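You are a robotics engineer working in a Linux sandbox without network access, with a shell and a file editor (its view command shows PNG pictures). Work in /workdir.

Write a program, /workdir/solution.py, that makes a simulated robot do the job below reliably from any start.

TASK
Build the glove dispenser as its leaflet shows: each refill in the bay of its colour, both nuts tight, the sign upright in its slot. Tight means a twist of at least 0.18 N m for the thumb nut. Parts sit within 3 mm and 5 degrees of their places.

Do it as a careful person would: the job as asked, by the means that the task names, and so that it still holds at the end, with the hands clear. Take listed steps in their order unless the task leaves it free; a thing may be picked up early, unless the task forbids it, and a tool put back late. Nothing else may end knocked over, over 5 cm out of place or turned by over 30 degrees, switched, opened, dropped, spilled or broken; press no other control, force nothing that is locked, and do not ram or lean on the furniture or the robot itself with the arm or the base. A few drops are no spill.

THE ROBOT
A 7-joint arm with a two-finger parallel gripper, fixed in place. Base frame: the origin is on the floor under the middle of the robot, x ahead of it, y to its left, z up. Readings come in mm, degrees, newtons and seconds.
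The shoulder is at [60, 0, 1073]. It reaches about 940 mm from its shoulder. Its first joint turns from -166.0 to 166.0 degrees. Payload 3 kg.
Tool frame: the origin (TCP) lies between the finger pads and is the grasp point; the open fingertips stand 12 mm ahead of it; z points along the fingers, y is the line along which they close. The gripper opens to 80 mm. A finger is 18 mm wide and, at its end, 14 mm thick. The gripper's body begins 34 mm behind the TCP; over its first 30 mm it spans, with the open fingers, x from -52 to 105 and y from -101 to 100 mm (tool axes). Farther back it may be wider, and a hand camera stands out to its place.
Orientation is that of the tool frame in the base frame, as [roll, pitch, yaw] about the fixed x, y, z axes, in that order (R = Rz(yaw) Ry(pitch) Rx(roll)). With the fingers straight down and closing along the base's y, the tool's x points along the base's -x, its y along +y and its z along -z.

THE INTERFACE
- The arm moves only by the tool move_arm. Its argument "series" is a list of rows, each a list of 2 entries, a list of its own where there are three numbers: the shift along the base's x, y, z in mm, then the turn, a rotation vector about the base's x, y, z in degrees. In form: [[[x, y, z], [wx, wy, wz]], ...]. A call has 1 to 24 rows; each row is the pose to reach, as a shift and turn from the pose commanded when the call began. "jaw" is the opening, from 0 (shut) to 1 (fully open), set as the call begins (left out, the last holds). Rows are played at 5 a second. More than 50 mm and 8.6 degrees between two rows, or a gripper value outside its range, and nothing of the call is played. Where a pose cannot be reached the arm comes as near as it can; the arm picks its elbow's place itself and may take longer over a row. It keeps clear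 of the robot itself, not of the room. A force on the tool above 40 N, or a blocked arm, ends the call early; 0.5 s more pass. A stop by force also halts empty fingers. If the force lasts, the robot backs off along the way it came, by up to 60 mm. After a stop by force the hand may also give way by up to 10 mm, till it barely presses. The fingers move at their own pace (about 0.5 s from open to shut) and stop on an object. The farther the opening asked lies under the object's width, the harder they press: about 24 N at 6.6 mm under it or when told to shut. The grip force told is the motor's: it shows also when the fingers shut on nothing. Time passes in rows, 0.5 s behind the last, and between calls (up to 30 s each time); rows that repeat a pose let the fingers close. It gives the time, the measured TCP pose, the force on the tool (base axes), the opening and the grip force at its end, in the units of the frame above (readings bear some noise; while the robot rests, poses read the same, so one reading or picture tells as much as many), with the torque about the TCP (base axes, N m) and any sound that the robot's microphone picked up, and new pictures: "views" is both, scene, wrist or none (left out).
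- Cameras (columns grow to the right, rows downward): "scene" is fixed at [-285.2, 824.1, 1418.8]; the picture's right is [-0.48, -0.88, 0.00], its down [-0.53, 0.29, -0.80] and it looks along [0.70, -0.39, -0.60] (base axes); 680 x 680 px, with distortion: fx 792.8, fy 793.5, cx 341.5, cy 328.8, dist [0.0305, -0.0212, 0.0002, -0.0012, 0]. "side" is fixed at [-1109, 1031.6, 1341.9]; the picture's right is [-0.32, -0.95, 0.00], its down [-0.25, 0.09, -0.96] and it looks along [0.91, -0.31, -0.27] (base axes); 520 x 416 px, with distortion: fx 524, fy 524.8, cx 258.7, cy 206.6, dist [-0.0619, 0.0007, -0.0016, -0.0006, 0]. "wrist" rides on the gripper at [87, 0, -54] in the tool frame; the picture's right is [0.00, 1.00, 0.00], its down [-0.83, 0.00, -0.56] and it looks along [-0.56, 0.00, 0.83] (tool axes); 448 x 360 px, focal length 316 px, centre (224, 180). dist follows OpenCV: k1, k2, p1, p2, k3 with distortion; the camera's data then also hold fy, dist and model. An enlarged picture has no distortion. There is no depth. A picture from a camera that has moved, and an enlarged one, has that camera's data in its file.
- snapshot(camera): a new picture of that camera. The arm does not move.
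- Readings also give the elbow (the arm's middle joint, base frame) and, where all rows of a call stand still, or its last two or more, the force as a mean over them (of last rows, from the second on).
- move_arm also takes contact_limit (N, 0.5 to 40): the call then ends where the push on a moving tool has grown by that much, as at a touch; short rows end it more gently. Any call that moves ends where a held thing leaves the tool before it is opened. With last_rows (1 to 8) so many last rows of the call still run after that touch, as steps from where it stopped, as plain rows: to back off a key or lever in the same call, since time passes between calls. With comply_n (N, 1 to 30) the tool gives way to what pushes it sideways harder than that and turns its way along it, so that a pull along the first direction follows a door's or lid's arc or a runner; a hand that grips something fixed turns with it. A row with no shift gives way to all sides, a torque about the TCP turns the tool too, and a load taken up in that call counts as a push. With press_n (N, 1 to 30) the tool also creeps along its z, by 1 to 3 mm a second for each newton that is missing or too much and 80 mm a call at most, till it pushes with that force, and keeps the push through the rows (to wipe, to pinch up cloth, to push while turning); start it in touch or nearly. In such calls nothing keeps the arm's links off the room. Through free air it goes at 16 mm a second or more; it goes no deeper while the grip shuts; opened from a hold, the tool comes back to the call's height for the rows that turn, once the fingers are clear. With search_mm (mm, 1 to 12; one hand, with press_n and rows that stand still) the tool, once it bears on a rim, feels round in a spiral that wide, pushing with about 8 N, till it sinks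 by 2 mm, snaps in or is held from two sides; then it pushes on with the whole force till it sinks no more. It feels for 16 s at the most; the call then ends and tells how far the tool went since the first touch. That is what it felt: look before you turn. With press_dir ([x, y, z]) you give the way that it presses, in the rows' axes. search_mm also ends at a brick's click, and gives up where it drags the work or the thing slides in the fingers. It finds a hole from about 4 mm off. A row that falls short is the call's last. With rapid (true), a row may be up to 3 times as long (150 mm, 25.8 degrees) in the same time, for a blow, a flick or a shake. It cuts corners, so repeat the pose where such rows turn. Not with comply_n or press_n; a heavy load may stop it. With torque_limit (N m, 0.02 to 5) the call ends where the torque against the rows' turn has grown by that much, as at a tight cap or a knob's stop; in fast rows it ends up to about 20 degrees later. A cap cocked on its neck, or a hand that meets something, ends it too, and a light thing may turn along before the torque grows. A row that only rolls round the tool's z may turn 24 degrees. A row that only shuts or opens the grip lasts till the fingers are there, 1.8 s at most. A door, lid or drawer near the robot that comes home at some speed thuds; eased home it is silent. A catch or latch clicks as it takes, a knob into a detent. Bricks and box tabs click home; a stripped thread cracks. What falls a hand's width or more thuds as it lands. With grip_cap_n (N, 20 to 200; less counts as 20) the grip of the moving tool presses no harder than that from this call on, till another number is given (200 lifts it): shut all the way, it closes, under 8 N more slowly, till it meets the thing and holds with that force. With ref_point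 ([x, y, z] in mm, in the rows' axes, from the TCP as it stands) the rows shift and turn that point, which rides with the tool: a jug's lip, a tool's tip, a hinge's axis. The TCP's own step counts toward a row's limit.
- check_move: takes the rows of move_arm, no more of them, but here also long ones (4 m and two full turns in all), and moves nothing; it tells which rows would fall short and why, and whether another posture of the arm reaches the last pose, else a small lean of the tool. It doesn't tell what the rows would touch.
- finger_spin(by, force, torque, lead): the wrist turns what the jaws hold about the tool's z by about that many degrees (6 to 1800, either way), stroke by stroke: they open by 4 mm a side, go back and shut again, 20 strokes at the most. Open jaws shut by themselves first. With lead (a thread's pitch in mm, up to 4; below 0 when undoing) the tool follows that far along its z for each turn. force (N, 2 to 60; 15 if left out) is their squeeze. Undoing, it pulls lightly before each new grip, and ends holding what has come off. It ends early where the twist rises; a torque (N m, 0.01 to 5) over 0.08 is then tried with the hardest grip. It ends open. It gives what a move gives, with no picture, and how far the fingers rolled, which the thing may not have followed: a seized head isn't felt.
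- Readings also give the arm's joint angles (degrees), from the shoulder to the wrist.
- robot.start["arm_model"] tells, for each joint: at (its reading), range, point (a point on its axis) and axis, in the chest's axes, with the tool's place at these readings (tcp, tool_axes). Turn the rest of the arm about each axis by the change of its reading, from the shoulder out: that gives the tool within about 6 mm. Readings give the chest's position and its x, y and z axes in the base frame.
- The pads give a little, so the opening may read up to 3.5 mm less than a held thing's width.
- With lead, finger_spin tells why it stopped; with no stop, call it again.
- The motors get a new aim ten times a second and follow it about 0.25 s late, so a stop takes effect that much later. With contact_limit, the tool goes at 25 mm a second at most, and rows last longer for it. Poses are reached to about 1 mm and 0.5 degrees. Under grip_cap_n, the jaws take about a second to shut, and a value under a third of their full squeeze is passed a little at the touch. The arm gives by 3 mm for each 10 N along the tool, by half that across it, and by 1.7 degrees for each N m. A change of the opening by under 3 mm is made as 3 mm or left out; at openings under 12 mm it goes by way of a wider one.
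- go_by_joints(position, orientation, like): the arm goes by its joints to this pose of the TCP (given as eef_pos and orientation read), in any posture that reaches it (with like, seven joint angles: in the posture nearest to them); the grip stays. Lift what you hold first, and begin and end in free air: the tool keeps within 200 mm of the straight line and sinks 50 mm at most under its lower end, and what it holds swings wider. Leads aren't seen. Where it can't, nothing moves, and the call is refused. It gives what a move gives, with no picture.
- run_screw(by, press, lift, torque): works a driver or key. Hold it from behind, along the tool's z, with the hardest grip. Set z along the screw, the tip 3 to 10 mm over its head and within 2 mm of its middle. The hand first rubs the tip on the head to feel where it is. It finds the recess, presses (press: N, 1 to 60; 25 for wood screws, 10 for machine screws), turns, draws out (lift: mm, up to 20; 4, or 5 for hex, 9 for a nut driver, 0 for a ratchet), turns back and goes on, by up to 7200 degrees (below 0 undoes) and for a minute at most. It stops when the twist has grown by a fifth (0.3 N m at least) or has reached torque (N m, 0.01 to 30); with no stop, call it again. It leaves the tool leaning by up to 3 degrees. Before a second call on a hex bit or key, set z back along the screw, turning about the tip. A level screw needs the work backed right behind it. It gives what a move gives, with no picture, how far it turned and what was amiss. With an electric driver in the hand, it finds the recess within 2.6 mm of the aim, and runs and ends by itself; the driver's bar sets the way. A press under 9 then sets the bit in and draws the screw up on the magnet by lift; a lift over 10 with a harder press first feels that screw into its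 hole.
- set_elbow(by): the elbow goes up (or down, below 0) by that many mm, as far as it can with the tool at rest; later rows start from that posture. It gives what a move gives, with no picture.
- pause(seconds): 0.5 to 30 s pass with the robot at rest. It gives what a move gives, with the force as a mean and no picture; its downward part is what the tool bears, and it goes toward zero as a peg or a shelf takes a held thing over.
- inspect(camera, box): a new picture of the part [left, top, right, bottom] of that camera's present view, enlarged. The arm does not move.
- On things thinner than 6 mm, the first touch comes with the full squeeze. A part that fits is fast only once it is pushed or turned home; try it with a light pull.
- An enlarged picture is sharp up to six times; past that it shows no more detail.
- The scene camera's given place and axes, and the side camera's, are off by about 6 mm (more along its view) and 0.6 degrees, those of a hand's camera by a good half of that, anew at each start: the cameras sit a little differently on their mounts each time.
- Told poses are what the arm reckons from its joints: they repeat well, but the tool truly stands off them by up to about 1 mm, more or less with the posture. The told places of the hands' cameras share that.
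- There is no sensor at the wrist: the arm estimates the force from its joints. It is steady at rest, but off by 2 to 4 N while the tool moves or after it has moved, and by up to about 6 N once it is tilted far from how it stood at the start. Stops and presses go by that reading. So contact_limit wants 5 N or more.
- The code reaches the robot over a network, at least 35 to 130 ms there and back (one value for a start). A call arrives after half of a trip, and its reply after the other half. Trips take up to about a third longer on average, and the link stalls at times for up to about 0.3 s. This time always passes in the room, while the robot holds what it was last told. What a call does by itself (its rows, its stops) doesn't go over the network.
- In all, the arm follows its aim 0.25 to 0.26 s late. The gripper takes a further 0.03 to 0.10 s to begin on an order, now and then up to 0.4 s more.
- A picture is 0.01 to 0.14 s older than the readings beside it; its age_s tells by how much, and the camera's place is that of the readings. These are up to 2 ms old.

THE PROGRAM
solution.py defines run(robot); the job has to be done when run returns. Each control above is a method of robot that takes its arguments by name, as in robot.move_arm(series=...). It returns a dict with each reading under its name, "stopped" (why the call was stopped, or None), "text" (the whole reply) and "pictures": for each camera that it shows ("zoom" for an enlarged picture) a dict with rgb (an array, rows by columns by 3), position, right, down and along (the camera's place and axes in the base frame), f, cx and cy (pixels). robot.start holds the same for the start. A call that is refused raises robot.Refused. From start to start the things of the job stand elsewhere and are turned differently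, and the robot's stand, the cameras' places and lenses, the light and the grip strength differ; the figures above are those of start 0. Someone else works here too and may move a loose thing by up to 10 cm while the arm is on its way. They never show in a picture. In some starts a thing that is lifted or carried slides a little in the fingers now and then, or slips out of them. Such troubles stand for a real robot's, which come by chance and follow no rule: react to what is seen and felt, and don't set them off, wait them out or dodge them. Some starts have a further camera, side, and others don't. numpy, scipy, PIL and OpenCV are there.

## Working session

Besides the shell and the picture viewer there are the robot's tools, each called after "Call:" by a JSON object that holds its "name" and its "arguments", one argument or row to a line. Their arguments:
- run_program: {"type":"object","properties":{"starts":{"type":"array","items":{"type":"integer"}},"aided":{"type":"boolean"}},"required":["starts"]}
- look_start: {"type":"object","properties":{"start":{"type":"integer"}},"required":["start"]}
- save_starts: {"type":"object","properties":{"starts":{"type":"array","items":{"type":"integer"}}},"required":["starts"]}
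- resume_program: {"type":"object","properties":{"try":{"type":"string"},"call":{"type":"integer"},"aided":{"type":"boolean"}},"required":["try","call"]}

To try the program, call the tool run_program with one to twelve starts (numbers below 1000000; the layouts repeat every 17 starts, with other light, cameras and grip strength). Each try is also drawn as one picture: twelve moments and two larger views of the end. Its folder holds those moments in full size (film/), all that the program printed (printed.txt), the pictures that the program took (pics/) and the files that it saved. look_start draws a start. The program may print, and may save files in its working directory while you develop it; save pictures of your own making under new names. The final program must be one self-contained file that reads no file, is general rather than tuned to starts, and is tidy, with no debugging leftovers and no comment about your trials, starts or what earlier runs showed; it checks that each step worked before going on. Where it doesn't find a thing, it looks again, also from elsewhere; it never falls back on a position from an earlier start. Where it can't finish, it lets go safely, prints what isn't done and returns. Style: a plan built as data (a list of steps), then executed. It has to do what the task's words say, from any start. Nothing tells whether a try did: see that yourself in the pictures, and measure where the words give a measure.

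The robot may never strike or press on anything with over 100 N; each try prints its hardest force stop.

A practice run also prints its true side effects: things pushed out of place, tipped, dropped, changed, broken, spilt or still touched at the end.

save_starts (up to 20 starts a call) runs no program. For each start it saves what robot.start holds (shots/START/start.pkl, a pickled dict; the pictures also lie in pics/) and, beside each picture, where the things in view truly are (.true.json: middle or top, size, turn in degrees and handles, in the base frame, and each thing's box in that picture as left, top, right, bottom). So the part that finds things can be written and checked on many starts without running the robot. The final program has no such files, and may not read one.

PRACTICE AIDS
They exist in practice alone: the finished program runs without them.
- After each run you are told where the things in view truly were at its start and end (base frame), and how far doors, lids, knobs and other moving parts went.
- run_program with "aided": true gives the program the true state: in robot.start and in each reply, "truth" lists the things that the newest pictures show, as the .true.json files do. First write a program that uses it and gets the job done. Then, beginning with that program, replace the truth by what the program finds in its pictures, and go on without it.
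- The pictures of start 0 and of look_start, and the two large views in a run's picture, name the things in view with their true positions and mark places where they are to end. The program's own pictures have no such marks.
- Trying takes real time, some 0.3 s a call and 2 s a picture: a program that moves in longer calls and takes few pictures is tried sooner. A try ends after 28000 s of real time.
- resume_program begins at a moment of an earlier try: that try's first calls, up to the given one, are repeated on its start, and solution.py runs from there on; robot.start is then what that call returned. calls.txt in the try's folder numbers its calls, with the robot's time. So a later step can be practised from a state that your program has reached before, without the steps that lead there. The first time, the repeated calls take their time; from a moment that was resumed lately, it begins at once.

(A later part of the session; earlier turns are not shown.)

```bash
cd /workdir; cat dev/src/e_kit.py dev/src/f_bench.py
```

```text
# ---------------------------------------------------------------- the kit

THREAD = 6.2    # how far over its seat a nut meets its thread
LEAD = 1.0      # how far a nut goes in one turn


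@dataclass(eq=False)
class Kind:
    name: str
    shape: Shape
    depth: float            # how far under its top the TCP takes it
    offsets: tuple          # where along it the TCP may take it, the best place first
    entry: float            # how far over its seat it first meets the base
    mark: float             # how far from its middle it meets a stud, or the end of its bay or slot
    leeway: float = 4       # how much wider than it the fingers open to let it go
    leans: tuple = (0,)     # the angles at which it may stand in its seat
    pitches: tuple = (0, 7, 14, 20, 26, -8, -16)    # how the hand may be pitched to take it
    round: bool = False
    drilled: bool = True    # whether it goes over studs, and not between walls

    @property
    def width(self):
        return 2 * self.shape.half[0]

    @property
    def foot(self):
        return -Z * self.shape.half[2]

    @property
    def flips(self):
        """The turns about its length after which it is as good as before."""
        return [turn(Y, angle) for angle in ((0, 180) if self.drilled and not self.round else (0,))]

    def across(self, grip):
        """Its size between the fingers."""
        return 2 * self.shape.half[np.argmax(abs(grip[1, :3]))]

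    def opening(self, grip):
        return min(OPENING, self.across(grip) + 10)

    def resting(self, pose, height):
        return raised(pose, height - lowest([(pose, self.shape.half)]))

    def attitudes(self):
        """Ways in which it may lie after a fall."""
        if self.round:
            return [np.eye(4)]
        if self is SIGN:
            return [turn(X, slope) for slope in (0, 7, -7)]
        rolls = np.arange(0, 181 / len(self.flips), 22.5)
        return [turn(X, slope) @ turn(Y, roll) for slope in (0, 20, -20, 40, -40) for roll in rolls] + [turn(X, 90)]

    def snags(self):
        """Ways in which it may hang over its seat, by one end or by both, as poses of its foot."""
        if self.round:
            return []
        height = min(self.entry, SLOT_TOP)
        slope = np.degrees(height / (2 * self.shape.half[1]))
        return [shift(0, end * along, height / 2) @ turn(X, end * slope)
                for along in ((0,) if self.drilled else (3, 10, 18)) for end in (1, -1)] + [shift(z=6), shift(z=12)]

    def corner(self, grip):
        """The point of its foot that meets the base on the camera's side."""
        return self.foot + Y * self.mark * np.sign(grip[0, 1])


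CHEEK = Kind("cheek", drilled_shape((9, 60, 36.5), STUD_Y, "white"), 11, (0, 14, 26, 38, 46, 52), STUD_TOP, STUD_Y)
REFILLS = {colour: Kind(f"{colour} refill", refill_shape(colour), 4.5, (0, 14, 28, 40, 46, 51), 11, 59,
                        drilled=False) for colour in REFILL_COLOURS}
BAR = Kind("keeper bar", drilled_shape((12, 119, 5), STUD_X, "grey"), -4, (42, 50, 58, 66, 74, 82), STUD_TOP - 73,
           STUD_X, pitches=(0, 7, 14, 20, -8, -16))
NUT = Kind("thumb nut", nut_shape(), -2, (0,), STUD_TOP - 83 - THREAD, 0, leeway=12,
           pitches=(0, 12, 20, -12, -24, -36), round=True)
SIGN = Kind("sign", sign_shape(), 23, (14, 26, 38), SLOT_TOP, 75, leeway=20, leans=(0, 3.3, -3.3),
            pitches=(0, 7, 14, 20, -8), drilled=False)
KIT = (SIGN, *REFILLS.values(), CHEEK, CHEEK, BAR, NUT, NUT)


def places(colours):
    """The kind of part and its seat for each place on a base whose bays have these colours, from the left."""
    found = {"keeper bar": (BAR, shift(0, STUD_Y, 78) @ turn(Z, 90)),
             "sign": (SIGN, shift(0, SLOT_Y, 67.5) @ turn(Z, 90))}
    for side, x in (("left", -STUD_X), ("right", STUD_X)):
        found[f"{side} cheek"] = CHEEK, shift(x, 0, 36.5)
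        found[f"{side} thumb nut"] = NUT, shift(x, STUD_Y, 90.5 + THREAD)
    for x, colour in zip((-BAY_PITCH, 0, BAY_PITCH), colours):
        found[f"{colour} refill"] = REFILLS[colour], shift(x, 0, 36)
    return found


@dataclass(eq=False)
class Part:
    kind: Kind
    pose: np.ndarray = None     # where it is, if that is known
    last: np.ndarray = None     # where it was before it was taken or went missing
    home: np.ndarray = None     # where it was first seen
    grip: np.ndarray = None     # its pose in the tool's frame, while it is held
    seat: np.ndarray = None     # its pose on the base, once it is fitted
    caught: bool = False        # whether it has failed to go in

    @property
    def slope(self):
        return np.degrees(np.arcsin(self.pose[2, 1]))

    @property
    def fallen(self):
        roll = bearing([self.pose[2, 2], self.pose[2, 0]])
        return self.seat is None and self.kind is not SIGN and (abs(roll) > 5 or abs(self.slope) > 12)

    @property
    def stance(self):
        """The pose in which the fingers take it: they right it about its top, but leave its ends at their heights."""
        if tilt_of(self.pose) < 2.5:
            return level(self.pose)
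        return level(self.pose @ shift(*-self.kind.foot)) @ turn(X, self.slope) @ shift(*self.kind.foot)

    def forget(self):
        self.pose, self.last = None, self.last if self.pose is None else self.pose

    def boxes(self):
        if self.kind.round:
            return [(self.pose @ turn(Z, angle), np.array([13, 5.4, 7.5])) for angle in (0, 45, 90, 135)]
        return boxes_of(self.kind.shape, self.pose)


# ---------------------------------------------------------------- looking at the bench

SURE = 0.7      # the share of a thing's edges that a picture must bear out
ROAM = 430      # how far from the base the hand may go for a look
BUMP = 12       # the push, in N, that ends a way down among the things
LEDGES = (2, 22, 82)    # heights over the table at which a fallen part may lie: on a tray, on the bays, on other parts


class Bench:
    """What is known of the things on the table, and the looks that keep it up to date."""

    def __init__(self, arm, start):
        self.arm, self.park = arm, arm.pose
        self.lens = inverse(arm.pose) @ Picture(start["pictures"]["wrist"]).told
        self.mount = np.eye(4)
        self.base = self.base_shape = self.colours = None
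        self.parts = [Part(kind) for kind in KIT]
        self.sign = self.parts[KIT.index(SIGN)]

    @property
    def table(self):
        return self.base[2, 3] - PLATE_HEIGHT if self.base is not None else self.arm.shoulder[2] - 300

    @property
    def held(self):
        return next((part for part in self.parts if part.grip is not None), None)

    def safe_height(self, tool):
        """The least height of the TCP at which the hand, turned like this, and its load pass over everything."""
        part, turned = self.held, at_height(tool, 0)
        hang = -lowest(placed(finger_boxes(OPENING) + body_boxes(), turned))
        return self.table + 160 + max(hang, 5 - lowest(boxes_of(part.kind.shape, turned @ part.grip)) if part else 0)

    def boxes(self, without=None, base=True, fitted=True):
        """Solid boxes of the things whose places are known."""
        known = [part for part in self.parts
                 if part.pose is not None and part is not without and (fitted or part.seat is None)]
        return [box for part in known for box in part.boxes()] + (boxes_of(self.base_shape, self.base) if base else [])

    def picture(self, data):
        return Picture(data, self.mount, placed(finger_boxes(self.arm.gap), self.arm.pose))

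    def snap(self):
        self.arm.rest()
        if self.held:
            self.held.pose = self.arm.pose @ self.held.grip
        return self.picture(self.arm.ask("snapshot", camera="wrist")["pictures"]["wrist"])

    def zoom(self, whole, points, margin):
        """An enlarged picture of the part of the present view that holds the points."""
        pixels = np.clip(whole.project(np.array(points))[0], 0, whole.size)
        half = whole.size / 2 * np.clip(((np.ptp(pixels, axis=0) + 2 * margin) / whole.size).max(), 1 / 6, 0.8)
        middle = np.clip((pixels.min(0) + pixels.max(0)) / 2, half, whole.size - half)
        box = [int(value) for value in np.r_[middle - half, middle + half]]
        return self.picture(self.arm.ask("inspect", camera="wrist", box=box)["pictures"]["zoom"])

    def closely(self, kind, whole, pose):
        """The present view and, for a thing as small as a nut, an enlarged part of it."""
        return [whole, self.zoom(whole, [pose[:3, 3]], 60)] if kind.round else [whole]

    def travel(self, goal):
        """Go up, across and down to the goal, warily where that is among the things. An empty hand opens on the way."""
        arm, safe = self.arm, max(self.safe_height(self.arm.pose), self.safe_height(goal))
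        options = {} if self.held else {"jaw": 1.0}
        if np.linalg.norm(difference(arm.pose, goal)[:2]) > 15 or apart(arm.pose, goal)[1] > 10:
            if arm.wound_up and not self.held:
                arm.unwind_shoulder()
            if arm.pose[2, 3] < safe - 3:
                arm.move(at_height(arm.pose, safe), step=30)
            if goal[2, 3] < safe - 3:
                arm.move(at_height(goal, safe), **options)
        if goal[2, 3] < self.safe_height(goal) - 3:
            options["contact_limit"] = BUMP
        arm.move(goal, **options)

    def view_pose(self, target, side, distance, tilt):
        """The tool's pose for a look at the target. The side turns the camera round it, from the robot's side."""
        built_in = np.degrees(np.arccos(self.lens[2, 2]))
        tool = hand_pose(NONE, self.arm.azimuth(target) + 180 + side, tilt - built_in)
        camera = tool @ self.lens
        return shift(*(target - camera[:3, 2] * distance - camera[:3, 3])) @ tool

    def side_of(self, target):
        """The side from which the hand, turned as it is, would look at a target."""
        return wrap(heading_of(self.arm.pose) - self.arm.azimuth(target) - 180)

    def look_at(self, target, side, distance, tilt):
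        """Take a picture from the view asked for, or from the nearest one that the arm reaches with ease."""
        side = self.side_of(target) if side is None else side
        options = [(self.view_pose(target, side * share, distance, tilt + more), 3 * (1 - share) + more / 15)
                   for share in (1, 0.85, 0.7, 0.5, 0) for more in (0, 6, 12, 18, 24, 30)]
        tool = min(options, key=lambda option: self.arm.strain(option[0]) + option[1])[0]
        if self.base is not None:
            out = difference(self.base, tool)[:3] * [1, 1, 0]
            tool = shift(*(unit(out) * min(0, ROAM - np.linalg.norm(out)))) @ tool
        self.travel(at_height(tool, max(tool[2, 3], self.safe_height(tool))))
        return self.snap()

    def around(self, point, swing, radius):
        """The point of the table at a radius from the shoulder, swung round it from the given point."""
        return carry(turn(Z, self.arm.azimuth(point) + swing), X * radius) + [*self.arm.shoulder[:2], self.table]

    # the base

    def assembly(self, colours):
        """The shape of the base with all that has been fitted to it."""
        shape = base_shape(colours)
        for part in self.parts:
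            if part.seat is not None:
                shape.add(part.kind.shape, part.seat)
        return shape

    def place_base(self, pose):
        self.base = pose
        for part in self.parts:
            if part.seat is not None:
                part.pose = pose @ part.seat

    def spot_base(self, picture):
        """Seek the base in a picture, by its labels and near its last place. Gives its fit, or None."""
        guesses = [guess for guess in label_rows(picture) if self.colours in (None, guess[1])]
        guesses += [(pose, self.colours) for pose in near(self.base, 8)] if self.base is not None else []
        boxes = boxes_of(self.held.kind.shape, self.arm.pose @ self.held.grip) if self.held else []
        fits = [(fit_shape([picture], self.assembly(colours), pose, (20, 20, 30, 2, 2, 10), boxes, (6, *RADII)), colours)
                for pose, colours in guesses]
        fit, colours = max(fits, key=lambda entry: entry[0].score, default=(Fit(None), None))
        if fit.support < SURE or fit.seen < 0.25:
            return None
        self.colours, self.base_shape = colours, base_shape(colours)
        self.place_base(level(fit.pose))
        return fit

    def find_base(self):
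        """Look for the base with the scene camera; failing that, with the hand camera from several places."""
        self.travel(self.park)
        scene = Picture(self.arm.ask("snapshot", camera="scene")["pictures"]["scene"])
        if self.spot_base(scene):
            return
        aim = scene.eye + scene.camera[:3, 2] * (self.table - scene.eye[2]) / scene.camera[2, 2]
        for swing, radius in itertools.product((0, 18, -18, 36, -36), (620, 460)):
            target = self.around(aim if self.base is None else self.base[:3, 3], swing, radius)
            if self.spot_base(self.look_at(target, 0, 440, 24)):
                return
        raise BaseMoved("the base is nowhere to be seen")

    def follow_base(self):
        """Find the base again after it has been moved."""
        height = self.base[2, 3]
        self.find_base()
        self.place_base(at_height(self.base, height))
        for side in (0, 60, -60):
            if self.spot_base(self.look_at(self.base[:3, 3], side, 380, 34)):
                self.place_base(at_height(self.base, height))
                return
        raise BaseMoved("the base does not show clearly")

    def calibrate(self):
        """Find how the hand camera sits, from looks at the base from all sides and at the fingers."""
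        sightings = []
        for side, tilt in ((-85, 30), (0, 46), (0, 10), (80, 26), (165, 19)):
            picture = self.look_at(self.base[:3, 3], side, 310, tilt)
            if fit := self.spot_base(picture):
                sightings.append((picture, fit, np.diag([0.6, 0.6, 0.6, 0.06, 0.06, 0.06]) ** 2, None))
        if len(sightings) < 3:
            raise BaseMoved("the base did not show clearly from all sides")
        self.solve_mount(sightings)
        whole, tool = self.snap(), self.arm.pose
        pads = [self.zoom(whole, carry(tool, [[9, side * (self.arm.gap / 2 + 7), 0]]), 45) for side in (1, -1)]
        for pad in pads:
            pad.fingers = []
        fit = best_fit(pads, finger_shape(self.arm.gap), [tool @ shift(z=back) for back in (0, 2, -2, 4, -4)],
                       (2, 2, 2, 0.02, 0.02, 0.02), [], 1, (2, 1.2, 0.7, 0.4, 0.3))
        if fit.support > 0.8:
            self.solve_mount(sightings + [(pads[0], fit, np.diag([0.6, 0.6, 0.4, 9, 9, 9]) ** 2, tool)])

    def solve_mount(self, sightings):
        """Sightings are a picture, a fit, its further uncertainty and the thing's pose if that is known."""
        weights = [np.linalg.cholesky(np.linalg.inv(np.linalg.inv(fit.information) + noise)).T
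                   for _, fit, noise, _ in sightings]

        def residuals(values):
            mount, base = from_twist(values[:6]), level(self.base) @ from_twist(values[6:])
            errors = [weight @ difference(picture.told @ mount @ inverse(picture.camera) @ fit.pose,
                                          base if known is None else known)
                      for (picture, fit, _, known), weight in zip(sightings, weights)]
            return np.concatenate(errors + [values[:6] / [4, 4, 8, 0.4, 0.4, 0.4], values[9:11] / 0.3])

        solution = least_squares(residuals, np.zeros(12))
        if abs(solution.fun).max() > 8:
            raise Trouble("the looks at the base disagree")
        self.mount, self.base = from_twist(solution.x[:6]), level(self.base) @ from_twist(solution.x[6:])

    def refit_base(self, pictures, in_front=()):
        """Bring the base's pose up to date, as the camera sees it from here."""
        fit = best_fit(pictures, self.assembly(self.colours), near(self.base, 4), (1.5, 1.5, 0.7, 0.05, 0.05, 0.3),
                       self.boxes(base=False, fitted=False) + list(in_front), 0.8, (3, 2, 1.2, 0.8, 0.6))
        if fit.support < 0.6:
            raise BaseMoved("the base is not where it was")
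        self.place_base(fit.pose)

    def refine_base(self, close_up):
        """Shift the base's pose so that it is right for the spot that an enlarged picture shows."""
        fit = fit_shape([close_up], self.base_shape, self.base, (1, 1, 0.4, 0.01, 0.01, 0.01), self.boxes(base=False),
                        (1.2, 0.8, 0.5, 0.4))
        if fit.support > SURE:
            self.place_base(fit.pose)

    # the parts in their seats

    def look_twice(self, target, side, distance, in_front=()):
        """Two pictures from sides well apart, their cameras set true to each other by the edges of the base."""
        one = self.look_at(target, side, distance, 26)
        self.refit_base([one], in_front)
        over_base, side = inverse(self.base) @ one.camera, self.side_of(target)
        other = self.look_at(target, side - np.copysign(70, side), distance, 26)
        self.refit_base([other], in_front)
        one.camera = self.base @ over_base
        return [one, other]

    def pose_at_seat(self, part, seat, pictures):
        """The part's pose if the pictures show it in its seat or snagged over it, or else None."""
        kind, foot = part.kind, self.base @ seat @ shift(*part.kind.foot)
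        guesses = [foot @ way @ shift(*-kind.foot) for way in [turn(Y, lean) for lean in kind.leans] + kind.snags()]
        slack = (1.5, 1.5, 1.5, 1, 1, 0.01) if kind.round else (3, 3, 2, 1.5, 1.5, 1.5)
        fit = best_fit(pictures, kind.shape, guesses, slack, self.boxes(without=part), 0.9)
        clear = fit.support > (0.3 if kind is NUT else 0.6)     # a black nut hardly stands out from a dark table
        return fit.pose if clear and fit.colour > 0.4 and fit.seen > 0.15 else None

    def sits(self, kind, pose, seat):
        if pose is None:
            return False
        distance, angle = apart(pose @ shift(*kind.foot), self.base @ seat @ shift(*kind.foot))
        return distance < 3 and angle < 4.3

    def book(self, part, seat):
        part.seat, part.pose = seat, self.base @ seat

    def check_seat(self, part, seat):
        """Look at a seat. Book the part as fitted if it sits there, or note its pose if it has snagged."""
        kind = part.kind
        for side in (None, -np.copysign(35, self.side_of(self.base[:3, 3]))):
            place = self.base @ seat
            pictures = self.look_twice(carry(place, -kind.foot), side, 240, boxes_of(kind.shape, place))
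            pose = self.pose_at_seat(part, seat, pictures)
            if self.sits(kind, pose, seat):
                off = to_twist(inverse(self.base @ seat) @ pose)
                self.book(part, seat @ from_twist(off * [1, 1, 0, 0, kind is SIGN, 1]))
                return True
            if pose is not None and not kind.round:
                part.seat, part.pose = None, pose
        return False

    def check_all(self):
        """Make sure that every part is still in its seat."""
        unseen = list(self.parts)
        for side in (35, -80, 80):
            pictures = self.look_twice(carry(self.base, Z * 60), side, 320)
            unseen = [part for part in unseen
                      if not self.sits(part.kind, self.pose_at_seat(part, part.seat, pictures), part.seat)]
            if not unseen:
                return
        raise Trouble("not seen in place: " + ", ".join(part.kind.name for part in unseen))

    # the loose parts

    def see_loose(self, part):
        """Make sure that a part still stands where it was, and bring its pose up to date."""
        pictures = self.closely(part.kind, self.snap(), part.pose)
        slack = {NUT: (4, 4, 1.5, 0.5, 0.5, 0.01), SIGN: (4, 4, 0.1, 0.1, 1, 4)}.get(part.kind, (4, 4, 1.5, 0.5, 0.5, 4))
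        fit = best_fit(pictures, part.kind.shape, near(part.pose, 4), slack, self.boxes(without=part), 0.85,
                       axes=part.pose[:3, :3])
        if fit.support < (0.58 if part.kind in (NUT, SIGN) else SURE) or fit.colour < 0.45:
            raise (Trouble if part.seat is None else BaseMoved)(f"the {part.kind.name} is not where it was")
        part.pose = fit.pose

    def accept(self, part, fits, support, colour):
        """Place a part by the best of the fits that are clear and lie where nothing else is, but a stud in its hole."""
        others = [box for box in self.boxes(without=part) if max(box[1][:2]) > 3 or not part.kind.drilled]
        fits = [fit for fit in fits if fit.support > support and fit.colour >= colour and fit.seen > 0.6
                and clearance(Part(part.kind, fit.pose).boxes(), others) > -3]
        part.pose = max(fits, key=lambda fit: fit.score, default=Fit(None)).pose

    def spot_part(self, part, picture, middle, reach):
        """Seek a part that stands upright within reach of a point of the table."""
        kind, boxes, floor = part.kind, self.boxes(without=part), self.table + TRAY_FLOOR
        guesses = search_picture(picture, kind.shape, [kind.resting(np.eye(4), floor)], middle, reach,
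                                 1 if kind.round else 180, 6)
        slack = (10, 10, 2, 0.5, 0.5, 0.01 if kind.round else 10)
        fits = [fit_shape([picture], kind.shape, guess, slack, boxes) for guess in guesses]
        best = max(fits, key=lambda fit: fit.support, default=Fit(None))
        if kind is NUT:     # its outline is judged in an enlarged picture, its colour among its surroundings
            likely = [fit.pose for fit in fits if fit.support > 0.38 and fit.colour > 0.5 and fit.seen > 0.6]
            fits = [fit_shape([self.zoom(picture, [pose[:3, 3]], 30)], kind.shape, pose, slack, boxes)
                    for pose in likely[:3]]
        if kind is SIGN and best.support > 0.4:     # seen edge-on, it fits nearly as well further along
            guesses = [kind.resting(level(best.pose), floor) @ shift(y=y) for y in sorted(range(-60, 61, 6), key=abs)]
            fits = [best_fit([picture], kind.shape, guesses, slack, boxes, 0.92)]
        self.accept(part, fits, SURE, 0 if kind is NUT else 0.75)

    def spot_fallen(self, part, side):
        """Seek a part in any attitude round the place where it was lost, and fit it to looks from three sides."""
        kind, boxes, others = part.kind, self.boxes(without=part), self.boxes(without=part, base=False)
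        slack = (12, 12, 12, 10, 10, 0.01 if kind.round else 10)
        target = np.r_[part.last[:2, 3], self.table + 30]
        picture = self.look_at(target, side, 390, 10)
        rests = [kind.resting(pose, self.table + height) for pose in kind.attitudes() for height in LEDGES]
        guesses = [guess for guess in search_picture(picture, kind.shape, rests, target, 150, 1 if kind.round else 360, 3)
                   if clearance([(guess, kind.shape.half)], others) > -8]
        fits = [fit_shape([picture], kind.shape, guess, slack, boxes, (6, *RADII)) for guess in guesses[:60]]
        fits = sorted(fits, key=lambda fit: -fit.score)[:6]
        if not fits:
            return
        pictures = [picture]
        for more in (70, -70):
            pictures += self.closely(kind, self.look_at(fits[0].pose[:3, 3], side + more, 330, 30), fits[0].pose)
        sight = unit(fits[0].pose[:3, 3] - picture.eye)
        self.accept(part, [best_fit(pictures, kind.shape, [shift(*sight * far) @ fit.pose for far in (0, 7, -7, 14, -14)],
                                    slack, boxes, 0.85) for fit in fits], 0.66, 0.55)
        if part.pose is not None and not kind.round:
            part.pose = max(part.pose, part.pose @ turn(Y, 180), key=lambda pose: pose[2, 2] if kind.drilled else sum(
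                colour_agreement(picture, kind.shape, pose, boxes) for picture in pictures))

    def missing(self):
        return [part for part in self.parts if part.pose is None]

    def confirm(self, part, side):
        """Look again, from another side: a drawing may pass for a nut, and the sign's ends may have been out of view."""
        place = part.pose[:3, 3]
        for other in (side + 45, side - 45):
            self.spot_part(part, self.look_at(place, other, 400, 22), place, part.kind.shape.half[1] / 2)
            if part.pose is not None:
                return

    def scan(self, target, side, distance):
        """Take one look for the missing parts, first at their last places, so that none is taken for another."""
        sought = self.missing()
        picture = self.look_at(target, side, distance, 20)
        for part in sought:
            if part.last is not None:
                self.spot_part(part, picture, part.last[:3, 3], 10)
        for part in self.missing():
            self.spot_part(part, picture, target, 300)
        for part in sought:
            if part.kind in (NUT, SIGN) and part.pose is not None:
                self.confirm(part, side)
            if part.home is None:
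                part.home = part.pose

    def survey(self):
        """Find all the parts: where they last were, fallen near there, or anywhere on the table."""
        middle = self.base[:3, 3]
        radius = np.linalg.norm((middle - self.arm.shoulder)[:2])
        for side in (0, 70, -70):
            lost = [part for part in self.missing() if part.last is not None]
            for part in lost:
                if part.pose is None:
                    self.scan(np.r_[part.last[:2, 3], self.table], side, 400)
            for part in lost:
                if part.pose is None:
                    self.spot_fallen(part, side)
            for further, swing in itertools.product((60, 190, -90), (30, -30, 0)):
                if not self.missing():
                    return
                self.scan(self.around(middle, swing * 620 / max(radius, 500), radius + further), side, 440)
        if self.missing():
            raise Trouble("nowhere to be seen: " + ", ".join(part.kind.name for part in self.missing()))
```

```bash
cd /workdir; sed -n 1,330p dev/src/g_build.py
```

```text
# ---------------------------------------------------------------- handling the parts

TOUCH = 10      # the push, in N, that ends a part's way down
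TWIST = 0.27    # the twist, in N m, that ends a nut's way down its thread
IN_PAD_PLANE = np.array([1, 0, 1, 0, 1, 0])
CARRY = 153     # how far over the plate a part's foot is carried
HOVER = 12      # how far over its entry a part is lined up
UNFIT = 10      # the cost of a pose that the hand cannot take


@dataclass
class Grasp:
    tool: np.ndarray = None     # the tool's pose that takes the part
    grip: np.ndarray = None     # the part's pose in the tool's frame
    gap: float = None           # the opening on the way in
    seat: np.ndarray = None     # the part's place on the base, either way round
    cost: float = UNFIT


class Builder:
    """Takes parts, brings them to their seats and checks the outcome."""

    def __init__(self, robot):
        self.arm = Arm(robot)
        self.bench = Bench(self.arm, robot.start)
        self.seat = None        # the place on the base of the part in hand
        self.gauged = False     # whether it has been felt how low the part in hand hangs
        self.blocked = []       # the tool's poses that it could not come down to

    # taking

    def risk(self, tool, gap, obstacles):
        """Zero where the hand has room and reach to spare, UNFIT or more where it does not fit."""
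        room = clearance(placed(body_boxes(), tool), obstacles)
        finger_room = clearance(placed(finger_boxes(gap), tool), obstacles)
        return (self.arm.strain(tool) + 4 * max(0, 1 - room / 14) ** 2 + max(0, 1 - finger_room / 5)
                + UNFIT * (room < 2 or finger_room < 0.5))

    def seat_risk(self, kind, seat, grip, obstacles):
        viewing = self.viewing_pose(kind, seat, grip, kind.entry + HOVER)
        return (self.risk(self.bench.base @ seat @ inverse(grip), kind.width + 6, obstacles)
                + min(3, self.arm.strain(viewing) / 2))

    def setbacks(self, tool):
        """How often the fingers have met something on their way to about this pose."""
        return sum(apart(tool, other)[0] < 10 and abs(tool[:3, 1] @ other[:3, 1]) > 0.8 for other in self.blocked)

    def plan_grasp(self, part, seat):
        """The grasp that suits both the part's present place and its seat.

        The bar may be taken from one side with wide open fingers, but not so that one ends up behind the tray's rim.
        """
        kind, obstacles = part.kind, self.bench.boxes(without=part)
        inward = unit(difference(part.pose, self.bench.sign.home)[:3])
        spins = [turn(Z, angle) for angle in range(0, 360, 10 if kind.round else 180)]
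        sides = (0, 6, -6, 12, -12, 18, -18) if kind is BAR else (0,)
        holds = [(0.4 * rank + abs(pitch) / 14,
                  hand_pose((0, offset, kind.shape.half[2] - kind.depth + abs(pitch) / 6), 90, pitch))
                 for rank, offset in enumerate(kind.offsets) for pitch in kind.pitches]
        ways = sorted(((3 / extra + abs(side) / 8, side, kind.width + extra + 2 * abs(side))
                       for side in sides for extra in (8, 12, 18)), key=first)
        best = Grasp()
        for awkward, hold in sorted(holds, key=first):
            cost, place = min(((awkward + self.seat_risk(kind, seat @ spin, inverse(hold), obstacles), seat @ spin)
                               for spin in spins), key=first)
            for (more, side, gap), spin in itertools.product(ways, spins):
                lying = part.stance @ spin
                if cost + more < best.cost and side * np.sign(lying[:3, 0] @ inward) >= -6:
                    tool = lying @ shift(side) @ hold
                    roll = abs(wrap(heading_of(tool) - heading_of(self.arm.pose)))
                    total = cost + more + self.risk(tool, gap, obstacles) + 1.5 * self.setbacks(tool) + roll / 450
                    if total < best.cost:
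                        best = Grasp(tool, inverse(hold), gap, place, total)
        return best

    def surround(self, part, seat):
        """Set the open fingers round a part, with looks at it on the way. Gives the grasp."""
        arm, bench, kind = self.arm, self.bench, part.kind
        above = None
        for _ in range(4):
            grasp = self.plan_grasp(part, seat)
            if grasp.tool is None:
                raise Trouble(f"no room to take the {kind.name}")
            if above is not None and np.all(np.array(apart(raised(grasp.tool, 60), above)) < (15, 11)):
                break
            above = raised(grasp.tool, 60)
            bench.travel(above)
            bench.see_loose(part)
        clear = kind.depth + FINGER_TIP + 8
        arm.move(raised(grasp.tool, clear), jaw=grasp.gap / OPENING, contact_limit=BUMP)
        hold = inverse(part.stance) @ grasp.tool
        bench.see_loose(part)
        grasp.tool = part.stance @ hold
        self.come_down(grasp.tool, clear, kind)
        return grasp

    def come_down(self, tool, distance, kind):
        """Lower the open fingers round a part, from a distance over the tool's pose."""
        start = backed_off(tool, distance)
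        up = difference(tool, start)[:3] / distance
        self.arm.settle(start, start[:3, 3])
        if self.arm.slide(difference(self.arm.pose, tool)[:3] @ up, 5, up, contact_limit=7):
            self.blocked.append(tool)
            raise Trouble(f"the fingers met something on their way round the {kind.name}")

    def take(self, part, grasp):
        """Shut the fingers that stand round a part, and lift it."""
        arm = self.arm
        arm.set_jaws(0)
        if not self.holds(part.kind, grasp.grip):
            self.blocked.append(grasp.tool)
            raise Trouble(f"the fingers missed the {part.kind.name}")
        part.grip = from_twist(to_twist(inverse(arm.pose) @ grasp.tool) * IN_PAD_PLANE) @ grasp.grip
        part.last, self.seat = arm.pose @ part.grip, grasp.seat
        if stop := arm.slide(25, 6):
            raise Trouble(stop)

    def holds(self, kind, grip):
        width = kind.across(grip)
        return max(width - 4, width / 2) < self.arm.gap < width + 1.5

    # standing fallen parts up and making room

    def turning_costs(self, part, poses, holds):
        """What each hold costs with the part at each of the poses. The wrist had better not lean over the far side."""
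        bench, kind, others, costs = self.bench, part.kind, self.bench.boxes(without=part), []
        for pose in poses:
            own, outward = [(pose, kind.shape.half)], carry(turn(Z, self.arm.azimuth(pose[:3, 3])), X)
            floor = shift(*pose[:2, 3], min(lowest(own), bench.table + TRAY_FLOOR) - 10), np.array([400, 400, 10])
            obstacles = others + own + [floor]
            crowding = 4 * max(0, 1 - clearance(own, others) / 25)
            for awkward, hold in itertools.chain(*holds):
                tool = pose @ hold
                risk = self.risk(tool, kind.opening(inverse(hold)), obstacles) if tool[2, 2] < -0.4 else UNFIT
                lean = 3 * (1 + tool[2, 2]) ** 2 + 8 * min(0, tool[:3, 2] @ outward) ** 2
                costs.append(risk + awkward + lean + crowding + 3 * self.setbacks(tool) if risk < UNFIT else np.inf)
        return np.reshape(costs, (len(poses), len(holds), len(holds[0])))

    def plan_turn(self, part, away):
        """A grasp of a part and where to set it down: upright, or else on end or on its side for a next turn.

        It goes to a place that has been cleared and, if a pose to keep away from is given, further off that.
        """
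        bench, kind, half = self.bench, part.kind, part.kind.shape.half
        homes = [level(other.home) @ turn(Z, angle) for other in bench.parts for angle in (0, 180)
                 if abs(other.kind.shape.half[1] - half[1]) < 5
                 and (away is None or apart(other.home, away)[0] > apart(part.pose, away)[0] + 20)]
        holds = [[(abs(along) / 150 + (8 - depth) / 16,
                   turn(Y, roll) @ hand_pose((0, along, half[0 if roll % 180 else 2] - depth), heading, pitch))
                  for along in min(half[1] - 9, 50) * np.array([0, 0.5, -0.5, 1, -1]) for depth in (8, 1, -3)]
                 for roll in (0, 90, 180, 270) for heading in (90, -90) for pitch in range(-60, 61, 15)]
        stages = [kind.flips] + [[turn(axis, 90), turn(axis, -90)] for axis in (X, Y) if half[0] < half[2]]
        rests, onward = [], np.zeros((0, len(holds), len(holds[0])))
        for ways in stages:
            poses = [kind.resting(home @ way, bench.table + TRAY_FLOOR) for home in homes for way in ways]
            poses = [pose for pose in poses if clearance([(pose, half)], bench.boxes(without=part)) > 6]
            costs = self.turning_costs(part, poses, holds)
            if ways is not stages[0]:
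                costs += (costs + onward.min(0, initial=np.inf)).min((1, 2), keepdims=True) + UNFIT
            rests, onward = rests + poses, np.concatenate([onward, costs])
        totals = self.turning_costs(part, [part.pose], holds) + onward
        for cost, goal, way in sorted((costs.min(), *index) for index in np.ndindex(totals.shape[:2])
                                      for costs in [totals[index]] if costs.min() < np.inf)[:60]:
            hold, rest = holds[way][totals[goal, way].argmin()][1], rests[goal]
            tools = [part.pose @ hold, rest @ hold]
            over = [at_height(tool, bench.table + 260) for tool in tools]
            if self.arm.reaches([over[0], tools[0], *over, tools[1]]):
                return Grasp(tools[0], inverse(hold), kind.opening(inverse(hold)), cost=cost), rest
        return None, None

    def stand_up(self, part, away=None):
        """Take a part, turn it and set it down at a cleared place. Gives whether there was a way to."""
        grasp, rest = self.plan_turn(part, away)
        if not grasp:
            return False
        self.bench.travel(backed_off(grasp.tool, 55))
        self.bench.see_loose(part)
        grasp.tool = part.pose @ inverse(grasp.grip)
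        self.arm.move(backed_off(grasp.tool, 45), jaw=grasp.gap / OPENING, contact_limit=BUMP)
        self.come_down(grasp.tool, 45, part.kind)
        self.take(part, grasp)
        self.set_down(rest)
        return self.leave(part)

    def topple(self, part):
        """Push the bar over that stands on its edge, to the side with more room. Gives whether there was enough."""
        arm, bench, half = self.arm, self.bench, part.kind.shape.half
        obstacles, pushes = bench.boxes(without=part), []
        inward = unit(difference(part.pose, bench.sign.home)[:3])
        for side, heading, along in itertools.product((0, 180), range(0, 360, 90), (0, 40, -40)):
            frame = shift(*part.pose[:3, 3]) @ turn(Z, bearing(part.pose[:3, 2]) + side)
            tools = [frame @ hand_pose((x, along, half[0] + FINGER_TIP - 8), heading) for x in (-30, 6)]
            room = clearance([(frame @ shift(half[0] + half[2], 0, half[2] - half[0]), half)], obstacles)
            cost = sum(self.risk(tool, 0, obstacles) for tool in tools) + 3 * self.setbacks(tools[0])
            pushes.append((cost - min(room, 10) / 2 - frame[:3, 0] @ inward + abs(along) / 40, *tools))
        cost, start, end = min(pushes, key=first)
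        if cost > UNFIT / 2:
            return False
        bench.travel(raised(start, 40))
        arm.set_jaws(0)
        self.come_down(start, 40, part.kind)
        arm.move(end, step=4, contact_limit=BUMP)
        arm.slide(30, 8)
        return self.leave(part)

    def drag(self, part):
        """Press on a part that lies flat and pull it to where it has more room. Gives whether there was a way to."""
        arm, bench, half = self.arm, self.bench, part.kind.shape.half
        own, flatness = [(part.pose, half)], abs(part.pose[2, half.argmin()])
        top = part.pose[:3, 3] + Z * (half.min() / max(flatness, 0.7) + FINGER_TIP)
        if flatness < 0.7 or any(np.linalg.norm(top - tool[:3, 3]) < 5 for tool in self.blocked):
            return False
        obstacles, pulls = [box for box in bench.boxes(without=part) if highest([box]) > lowest(own) + 3], []
        for way in range(0, 360, 20):
            path = [shift(*carry(turn(Z, way), X * far)) for far in range(3, 31, 3)]
            gain = np.mean([clearance(placed(own, step), obstacles) for step in path]) - clearance(own, obstacles)
            for heading, pitch in itertools.product(range(0, 360, 30), (0, 15, -20)) if gain > 2 else ():
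                start = hand_pose(top, heading, pitch)
                cost = max(self.risk(tool, 0, obstacles) for tool in (start, path[-1] @ start))
                if cost < UNFIT:
                    pulls.append((cost + abs(pitch) / 20 - gain / 2, start, path))
        if not pulls:
            return False
        _, start, path = min(pulls, key=first)
        self.blocked.append(start)
        bench.travel(at_height(start, bench.safe_height(start)))
        arm.set_jaws(0)
        arm.move(raised(start, 12), contact_limit=BUMP)
        if arm.slide(-24, 2, contact_limit=7):
            arm.play(map(to_twist, path), press_n=10, press_dir=[0, 0, -1])
        arm.slide(30, 8)
        return self.leave(part)

    def leave(self, part):
        """Rise from a part that has been moved, and that has now to be found anew."""
        self.get_clear()
        part.forget()
        return True

    def right(self, part):
        on_edge = part.kind is BAR and abs(part.pose[2, 0]) > 0.9
        return self.topple(part) if on_edge else self.stand_up(part)

    def make_room(self, part, loose):
        """Pull a part into the open, or else move a neighbour away. Gives whether there was a way to."""
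        gaps = {other: apart(other.pose, part.pose)[0] for other in loose if not other.fallen}
        neighbours = [other for other in sorted(gaps, key=gaps.get) if gaps[other] < 140]
        return self.drag(part) or any(self.stand_up(other, part.pose) for other in neighbours)

    def choose(self, kind, seat):
        """A loose part of a kind that can be taken. Fallen parts are first stood up, and room is made if need be."""
        way_in = [(self.bench.base @ raised(seat, 50), kind.shape.half + Z * 50)]
        for _ in range(10):
            self.bench.survey()
            loose = sorted((part for part in self.bench.parts if part.seat is None), key=lambda part: -part.pose[2, 3])
            if any(self.right(part) for part in loose if part.fallen):
                continue
            costs = {part: UNFIT if part.fallen else self.plan_grasp(part, seat).cost
                     for part in loose if part.kind is kind}
            wanted = min(costs, key=lambda part: costs[part] - UNFIT * self.is_over(part.pose, seat))
            in_the_way = next((part for part in loose if part.fallen and clearance(part.boxes(), way_in) < 1), None)
            if costs[wanted] < UNFIT and not in_the_way:
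                return wanted
            if not self.make_room(in_the_way or wanted, loose):
                break
        raise Trouble(f"no room to take the {kind.name}")

    # bringing to the seat

    def see_load(self, pictures):
        """Bring the held part's pose in the fingers up to date.

        The sign shows edge-on, which tells only roughly how low it hangs. Once that has been felt, it is kept.
        """
        bench, part, tool = self.bench, self.bench.held, self.arm.pose
        sinks, give, enough = (0, 6, -6), 3, 0.8
        if part.kind is SIGN:
            sinks, give, enough = (0,) if self.gauged else (0, 7, 14, 21, 28), 0.05, 0.92
        slack = (2, 1.5, 2, 0.5, 1.5, 0.01) if part.kind.round else (4, 1.5, give, 0.35, 4, 0.25)
        slips = sorted(itertools.product((0, 7, -7), sinks, (0, 6, -6, 12, -12)), key=np.linalg.norm)
        guesses = [tool @ shift(x, 0, z) @ turn(Y, pitch) @ part.grip for x, z, pitch in slips]
        fit = best_fit(pictures, part.kind.shape, guesses, slack, boxes_of(bench.base_shape, bench.base), enough,
                       (*RADII, 0.4), tool[:3, :3])
        if fit.support < 0.55 or not self.holds(part.kind, part.grip):
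            raise BadGrip(f"the {part.kind.name} does not sit in the fingers as it should")
        part.grip, part.pose = inverse(tool) @ fit.pose, fit.pose

    def over_seat(self, height):
        """The tool's pose that holds the part at a height over its seat."""
        return self.bench.base @ raised(self.seat, height) @ inverse(self.bench.held.grip)

    def off_seat(self):
        """The held part's shift and turn from its seat, in the seat's axes."""
        return to_twist(inverse(self.bench.base @ self.seat) @ self.arm.pose @ self.bench.held.grip)

    def entry_point(self, kind, seat, grip):
        """Where the part's end on the camera's side first meets the base."""
        return carry(self.bench.base @ raised(seat, kind.entry), kind.corner(grip))

    def viewing_pose(self, kind, seat, grip, height):
        """Over the seat, but held back or aside so that the camera sees the entry past the part."""
        base, entry = self.bench.base, self.entry_point(kind, seat, grip)
        tool = base @ raised(seat, height) @ inverse(grip)
        aside = shift(y=26 * np.sign((base[:3, 3] - entry) @ tool[:3, 1]) * {BAR: 1, SIGN: -1}.get(kind, 0))
        camera = tool @ self.bench.lens
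        sight, forward = camera[:3, :3] @ [0, -0.46, 1], unit(tool[:3, 0] * [1, 1, 0])
        back = (camera[:3, 3] + sight * (entry[2] - camera[2, 3]) / sight[2] - entry) @ forward
        return shift(*(-np.clip(back, 0, {BAR: 0, NUT: 60}.get(kind, 25)) * forward)) @ tool @ aside

    def sight(self, height, go):
        """Go to a height over the seat and look at the held part and the base. Gives the close-up of the entry."""
        arm, bench, part = self.arm, self.bench, self.bench.held
        kind, over = part.kind, self.over_seat(height)
        aside = difference(over, self.viewing_pose(kind, self.seat, part.grip, height))[:3]
        options = [shift(*(aside * share)) @ over for share in (1, 0.8, 0.6, 0.4, 0.2)]
        go(next((pose for pose in options if arm.strain(pose) < UNFIT), over))
        whole, entry, corner = bench.snap(), self.entry_point(kind, self.seat, part.grip), kind.corner(part.grip)
        if kind.round or kind is BAR:
            close, own = bench.zoom(whole, [entry], 45), bench.zoom(whole, [carry(part.pose, corner - kind.foot)], 70)
        else:
            close = own = bench.zoom(whole, [entry, carry(part.pose, corner)], 50)
        self.see_load([whole, own])
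        bench.refit_base([whole, close])
        if self.risk(self.over_seat(4), kind.width, bench.boxes(without=part)) >= UNFIT:
            raise BadGrip(f"the hand cannot bring the {kind.name} home with this grip")
        return close

    def gauge(self):
        """Feel how low the sign hangs, by a light touch on the wall of its slot."""
        arm, sign = self.arm, self.bench.held
```

```bash
cd /workdir; sed -n 330,621p dev/src/g_build.py; cat dev/src/h_plan.py
```

```text
        arm, sign = self.arm, self.bench.held
        self.hover(self.over_seat(SLOT_TOP + 22) @ shift(y=4), SIGN.foot)
        if not arm.slide(-30, 1.25, contact_limit=6):
            raise Trouble("the sign misses the wall of its slot")
        sign.grip, self.gauged = shift(z=self.off_seat()[2] - SLOT_TOP + 1) @ sign.grip, True
        arm.slide(HOVER, 3)

    def line_up(self):
        """Bring the held part near its entry, by looks from two heights."""
        kind, self.gauged = self.bench.held.kind, False
        self.sight(CARRY - carry(self.seat, kind.foot)[2], self.bench.travel)
        if kind is SIGN:
            self.gauge()
        self.bench.refine_base(self.sight(kind.entry + HOVER, self.arm.move))

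    def hover(self, goal, point):
        """Come down to a pose just over the entry, with the given point of the held part true to its place."""
        arm = self.arm
        arm.move(raised(goal, 5), step=15, swing=3)
        arm.slide(goal[2, 3] - arm.pose[2, 3], 4)
        arm.settle(goal, carry(goal @ self.bench.held.grip, point))

    def lower(self, push):
        """Lower the held part until it bears, slowly near its seat."""
        for end, step in ((6, 4), (-3, 1.5)):
            height = self.off_seat()[2]
            if height > end + 2 and self.arm.slide(end - height, step, contact_limit=push):
                return

    def set_in(self):
        """Lower the held part squarely."""
        kind = self.bench.held.kind
        self.hover(self.over_seat(kind.entry + 4), kind.foot)
        if not self.arm.slide(-9, 2, contact_limit=TOUCH):
            self.lower(TOUCH)

    def tip_in(self):
        """Wiggle one corner of the held part between the walls, push it to their end, and bring the other end down."""
        part = self.bench.held
        corner, entry = part.kind.corner(part.grip), part.kind.entry
        end = np.sign(corner[1])

        def tipped(across, along, height, tilt=3.0):
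            pose = shift(across, end * along, height) @ shift(*corner) @ turn(X, -end * tilt) @ shift(*-corner)
            return self.bench.base @ self.seat @ pose @ inverse(part.grip)

        start = tipped(0, -2.5, entry + 2)
        wiggle = [tipped(2 * np.sin(k * np.pi / 4), -2.5, entry + 2 - k / 4) for k in range(1, 25)]
        finish = [tipped(0, along, entry - 4) for along in (-1.5, -0.5, 0.5, 1.5, 2, 2)]
        finish += [tipped(0, 2, height) for height in np.linspace(entry - 5, 3, 6)]
        finish += [tipped(0, 2 * share, 3, 3 * share) for share in (0.8, 0.6, 0.4, 0.2, 0)]
        self.hover(start, corner)
        for origin, poses in ((start, wiggle), (wiggle[-1], finish)):
            if self.arm.play([difference(origin, pose) for pose in poses], contact_limit=1.2 * TOUCH):
                return
        self.lower(TOUCH)

    def feel_round(self):
        self.arm.play([np.zeros(6)] * 5, press_n=10, search_mm=3, press_dir=[0, 0, -1])

    def straighten(self, height):
        """Set the held part true about the point where it has entered: a cheek's stud, or the middle of its foot."""
        arm, part = self.arm, self.bench.held
        pivot = part.kind.foot + Z * min(part.kind.entry - height, 2 * part.kind.shape.half[2]) / 2
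        pivot = carry(part.grip, pivot + Y * STUD_Y * self.seat[1, 1] * (part.kind is CHEEK))
        goal = self.over_seat(height + 2)
        goal = shift(*(carry(arm.pose, pivot) - carry(goal, pivot))[:2]) @ goal
        arm.move(goal, step=3, swing=1)
        arm.settle(goal, carry(goal, pivot))

    def insert(self):
        """Bring the held part into its seat. Where it catches on a stud, feel round; where it jams, set it true."""
        arm, bench, part = self.arm, self.bench, self.bench.held
        kind, jam = part.kind, np.inf
        if kind is SIGN or part.caught and not kind.drilled:
            self.tip_in()
        else:
            self.set_in()
        for _ in range(6):
            arm.rest()
            if kind.drilled and abs(self.off_seat()[2]) < 1.6 and self.holds(kind, part.grip):
                return
            self.see_load(bench.closely(kind, bench.snap(), arm.pose))
            off = self.off_seat()
            aside, height, tilt = np.linalg.norm(off[:2]), off[2], abs(off[3]) * (not kind.round)
            high_end = height + kind.mark * np.radians(tilt)
            if height > -3.5 and high_end < (4.5 if kind.drilled else kind.entry - 5) and aside < 7:
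                return
            entered = high_end < kind.entry - 3
            if not kind.drilled or high_end < 4.5 or tilt > 8 or not entered and (aside > 2.5 or tilt > 2):
                break
            if entered and height < jam - 2:
                jam = height
                self.straighten(height)
                self.lower(1.5 * TOUCH)
            else:
                self.feel_round()
        part.caught = True
        raise Trouble(f"the {kind.name} does not go into its place")

    def open_round(self, kind, width):
        """Open in two steps, so that the fingers neither swing out against a neighbour nor flick the sign over."""
        arm = self.arm
        if kind is SIGN:
            arm.set_jaws(width + 3.5)
            arm.note(arm.ask("pause", seconds=1.5))
        else:
            arm.set_jaws(arm.gap - 1)
        arm.set_jaws(width + kind.leeway)

    def let_go(self):
        arm, part = self.arm, self.bench.held
        if arm.force[2] > 5:
            arm.slide(0.3 * (arm.force[2] - 3), 1)
        width = part.kind.across(part.grip)
        part.pose, part.grip = arm.pose @ part.grip, None
        self.open_round(part.kind, width)

    def set_down(self, pose):
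        """Set the held part down at a pose away from its seat."""
        arm, part = self.arm, self.bench.held
        tool = pose @ inverse(part.grip)
        self.bench.travel(raised(tool, 25))
        arm.settle(raised(tool, 25), carry(pose, part.kind.foot) + Z * 25)
        arm.slide(-35, 2, contact_limit=TOUCH)
        if part.kind is SIGN and arm.pose[2, 3] > tool[2, 3] + 5:
            self.feel_round()
        self.let_go()

    def is_over(self, pose, seat):
        return np.linalg.norm(difference(pose, self.bench.base @ seat)[:2]) < 30

    def fell_home(self, part, seat):
        """Whether a part that was lost over its seat sits in it."""
        with contextlib.suppress(BaseMoved):
            return self.is_over(part.last, seat) and self.bench.check_seat(part, seat)
        return False

    def fit(self, place):
        """Bring a part to the named place, and make sure that it sits there."""
        bench = self.bench
        kind, seat = places(bench.colours)[place]
        if not bench.held:
            if any(part.kind is kind and self.fell_home(part, seat) for part in bench.missing()):
                return
            part = self.choose(kind, seat)
            self.take(part, self.surround(part, seat))
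        part = bench.held
        self.line_up()
        self.insert()
        self.let_go()
        if kind is NUT:
            bench.book(part, self.seat)
            return
        part.forget()
        self.arm.slide(50, 8)
        if not bench.check_seat(part, self.seat):
            raise Trouble(f"the {kind.name} does not sit in its place")

    def steady(self, place):
        """The slot lets the sign lean. If it does, stand it upright between the nearly shut fingers."""
        arm, bench = self.arm, self.bench
        sign, seat = bench.sign, places(bench.colours)[place][1]
        for _ in range(4):
            if sign.seat is None:
                self.fit(place)
            if tilt_of(sign.seat) < 1.7:
                return
            sign.pose = bench.base @ level(sign.seat @ shift(*SIGN.foot)) @ shift(*-SIGN.foot)
            tool = self.plan_grasp(sign, seat).tool
            if tool is None:
                raise Trouble("no room to reach the sign")
            bench.travel(raised(tool, 50))
            self.come_down(tool, 50, SIGN)
            self.open_round(SIGN, SIGN.width)
            arm.slide(50, 8)
            if not bench.check_seat(sign, seat):
                raise Trouble("the sign does not sit in its place")
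        raise Trouble("the sign does not stay upright")

    # the nuts

    def follow_nut(self, nut, home):
        """Keep the open fingers level with a nut on its stud. Gives the nut's height over its home."""
        arm, bench = self.arm, self.bench
        bench.see_loose(nut)
        point = carry(nut.pose, -NUT.foot - Z * NUT.depth)
        if np.linalg.norm((point - arm.pose[:3, 3])[:2]) < 3.5:
            point[:2] = arm.pose[:2, 3]
        tool = hand_pose(point, heading_of(arm.pose))
        arm.move(tool, step=5)
        arm.settle(tool, point)
        height = (inverse(bench.base @ home) @ nut.pose)[2, 3]
        nut.seat = raised(home, height)
        return height

    def run_down(self, nut, distance):
        """Turn a nut on in strokes of half a turn, so far down its thread or until its twist rises."""
        arm, start = self.arm, self.arm.pose[2, 3]
        stroke = [np.r_[-Z * LEAD / 2, -Z * 180] * row / 22 for row in (*range(1, 23), 22)]
        for _ in range(int(np.ceil(2 * distance / LEAD))):
            arm.unwind()
            arm.set_jaws(0)
            stop = arm.play(stroke, torque_limit=TWIST)
            arm.set_jaws(NUT.width + NUT.leeway)
            if stop:
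                break
        nut.pose = raised(nut.pose, arm.pose[2, 3] - start)

    def stands_fast(self):
        """Turn a nut on with the hardest grip. Once it stands fast, its facets ripple through the pads."""
        arm = self.arm
        arm.set_jaws(0)
        gaps = []
        for angle in (55, 7, 7, 7, 7, 7, 7, 7):
            arm.move(spun(arm.pose, angle))
            gaps.append(arm.gap)
        arm.set_jaws(NUT.width + NUT.leeway)
        return np.diff(gaps).max() > 0.15 and np.diff(gaps).min() < -0.15

    def tighten(self, place):
        """Spin the nut at the named place down its stud until it takes the full twist."""
        arm, bench = self.arm, self.bench
        home = raised(places(bench.colours)[place][1], -THREAD)
        nut = next(part for part in bench.parts if part.seat is not None and apart(part.seat, home)[0] < 12)
        if apart(arm.pose, nut.pose)[0] > 20:
            self.surround(nut, nut.seat)
        arm.set_jaws(NUT.width + NUT.leeway)
        for _ in range(10):
            arm.unwind()
            height = self.follow_nut(nut, home)
            if height < 2 and self.stands_fast():
                break
            self.run_down(nut, np.clip(height + 1, 0.5, 4))
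        else:
            raise Trouble("the thumb nut does not come tight")
        arm.slide(40, 8)
        if not bench.check_seat(nut, home):
            raise Trouble("the thumb nut does not sit in its place")

    # the other steps

    def find(self, thing):
        {"base": self.bench.find_base, "parts": self.bench.survey}[thing]()

    def calibrate(self, _):
        self.bench.calibrate()

    def check(self, _):
        self.bench.check_all()

    def withdraw(self, _):
        self.bench.travel(self.bench.park)

    def get_clear(self):
        """Take stock of what the fingers hold, and rise over everything."""
        arm, bench, part = self.arm, self.bench, self.bench.held
        arm.rest()
        if part and not self.holds(part.kind, part.grip):
            part.pose, part.grip = arm.pose @ part.grip, None
        if not bench.held and arm.reply["finger_force"] > 5:
            arm.set_jaws(arm.gap + 12)
        arm.slide(max(5, bench.safe_height(arm.pose) - arm.pose[2, 3]), 8)

    def put_back(self):
        """Set the held part down where it was taken from."""
        self.set_down(self.bench.held.last)
        self.get_clear()

    def recover(self, trouble):
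        """Make ready for another attempt at a step."""
        arm, bench = self.arm, self.bench
        self.get_clear()
        if bench.held and (isinstance(trouble, BadGrip) or self.seat is None):
            self.put_back()
        if not bench.held:
            for part in bench.parts:
                if part.seat is None:
                    part.forget()
        if bench.base is not None and isinstance(trouble, BaseMoved):
            bench.follow_base()

    def give_up(self):
        """Put down what is held and get the hand out of the way."""
        for _ in range(ATTEMPTS):
            with contextlib.suppress(Trouble):
                self.get_clear()
                if self.bench.held:
                    self.put_back()
                return


# ---------------------------------------------------------------- the plan

ATTEMPTS = 12


@dataclass(frozen=True)
class Step:
    action: str     # a method of Builder
    thing: str

    def __str__(self):
        return f"{self.action} the {self.thing}"


PLAN = [
    Step("find", "base"),
    Step("calibrate", "hand camera"),
    Step("find", "parts"),
    Step("fit", "left cheek"),
    Step("fit", "right cheek"),
    Step("fit", "blue refill"),
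    Step("fit", "green refill"),
    Step("fit", "orange refill"),
    Step("fit", "keeper bar"),
    Step("fit", "left thumb nut"),
    Step("tighten", "left thumb nut"),
    Step("fit", "right thumb nut"),
    Step("tighten", "right thumb nut"),
    Step("fit", "sign"),
    Step("steady", "sign"),
    Step("check", "dispenser"),
    Step("withdraw", "hand"),
]


def carry_out(builder, step):
    """Attempt a step until it works. Gives the last trouble if it never does, or else None."""
    trouble = None
    for _ in range(ATTEMPTS):
        try:
            if trouble:
                builder.recover(trouble)
            getattr(builder, step.action)(step.thing)
            return None
        except Trouble as new:
            trouble = new
    return trouble


def run(robot):
    builder = Builder(robot)
    for number, step in enumerate(PLAN):
        if trouble := carry_out(builder, step):
            builder.give_up()
            print(f"Could not {step}: {trouble}.")
            print("Not done:", "; ".join(map(str, PLAN[number:])))
            return
    print("The dispenser is built.")
```

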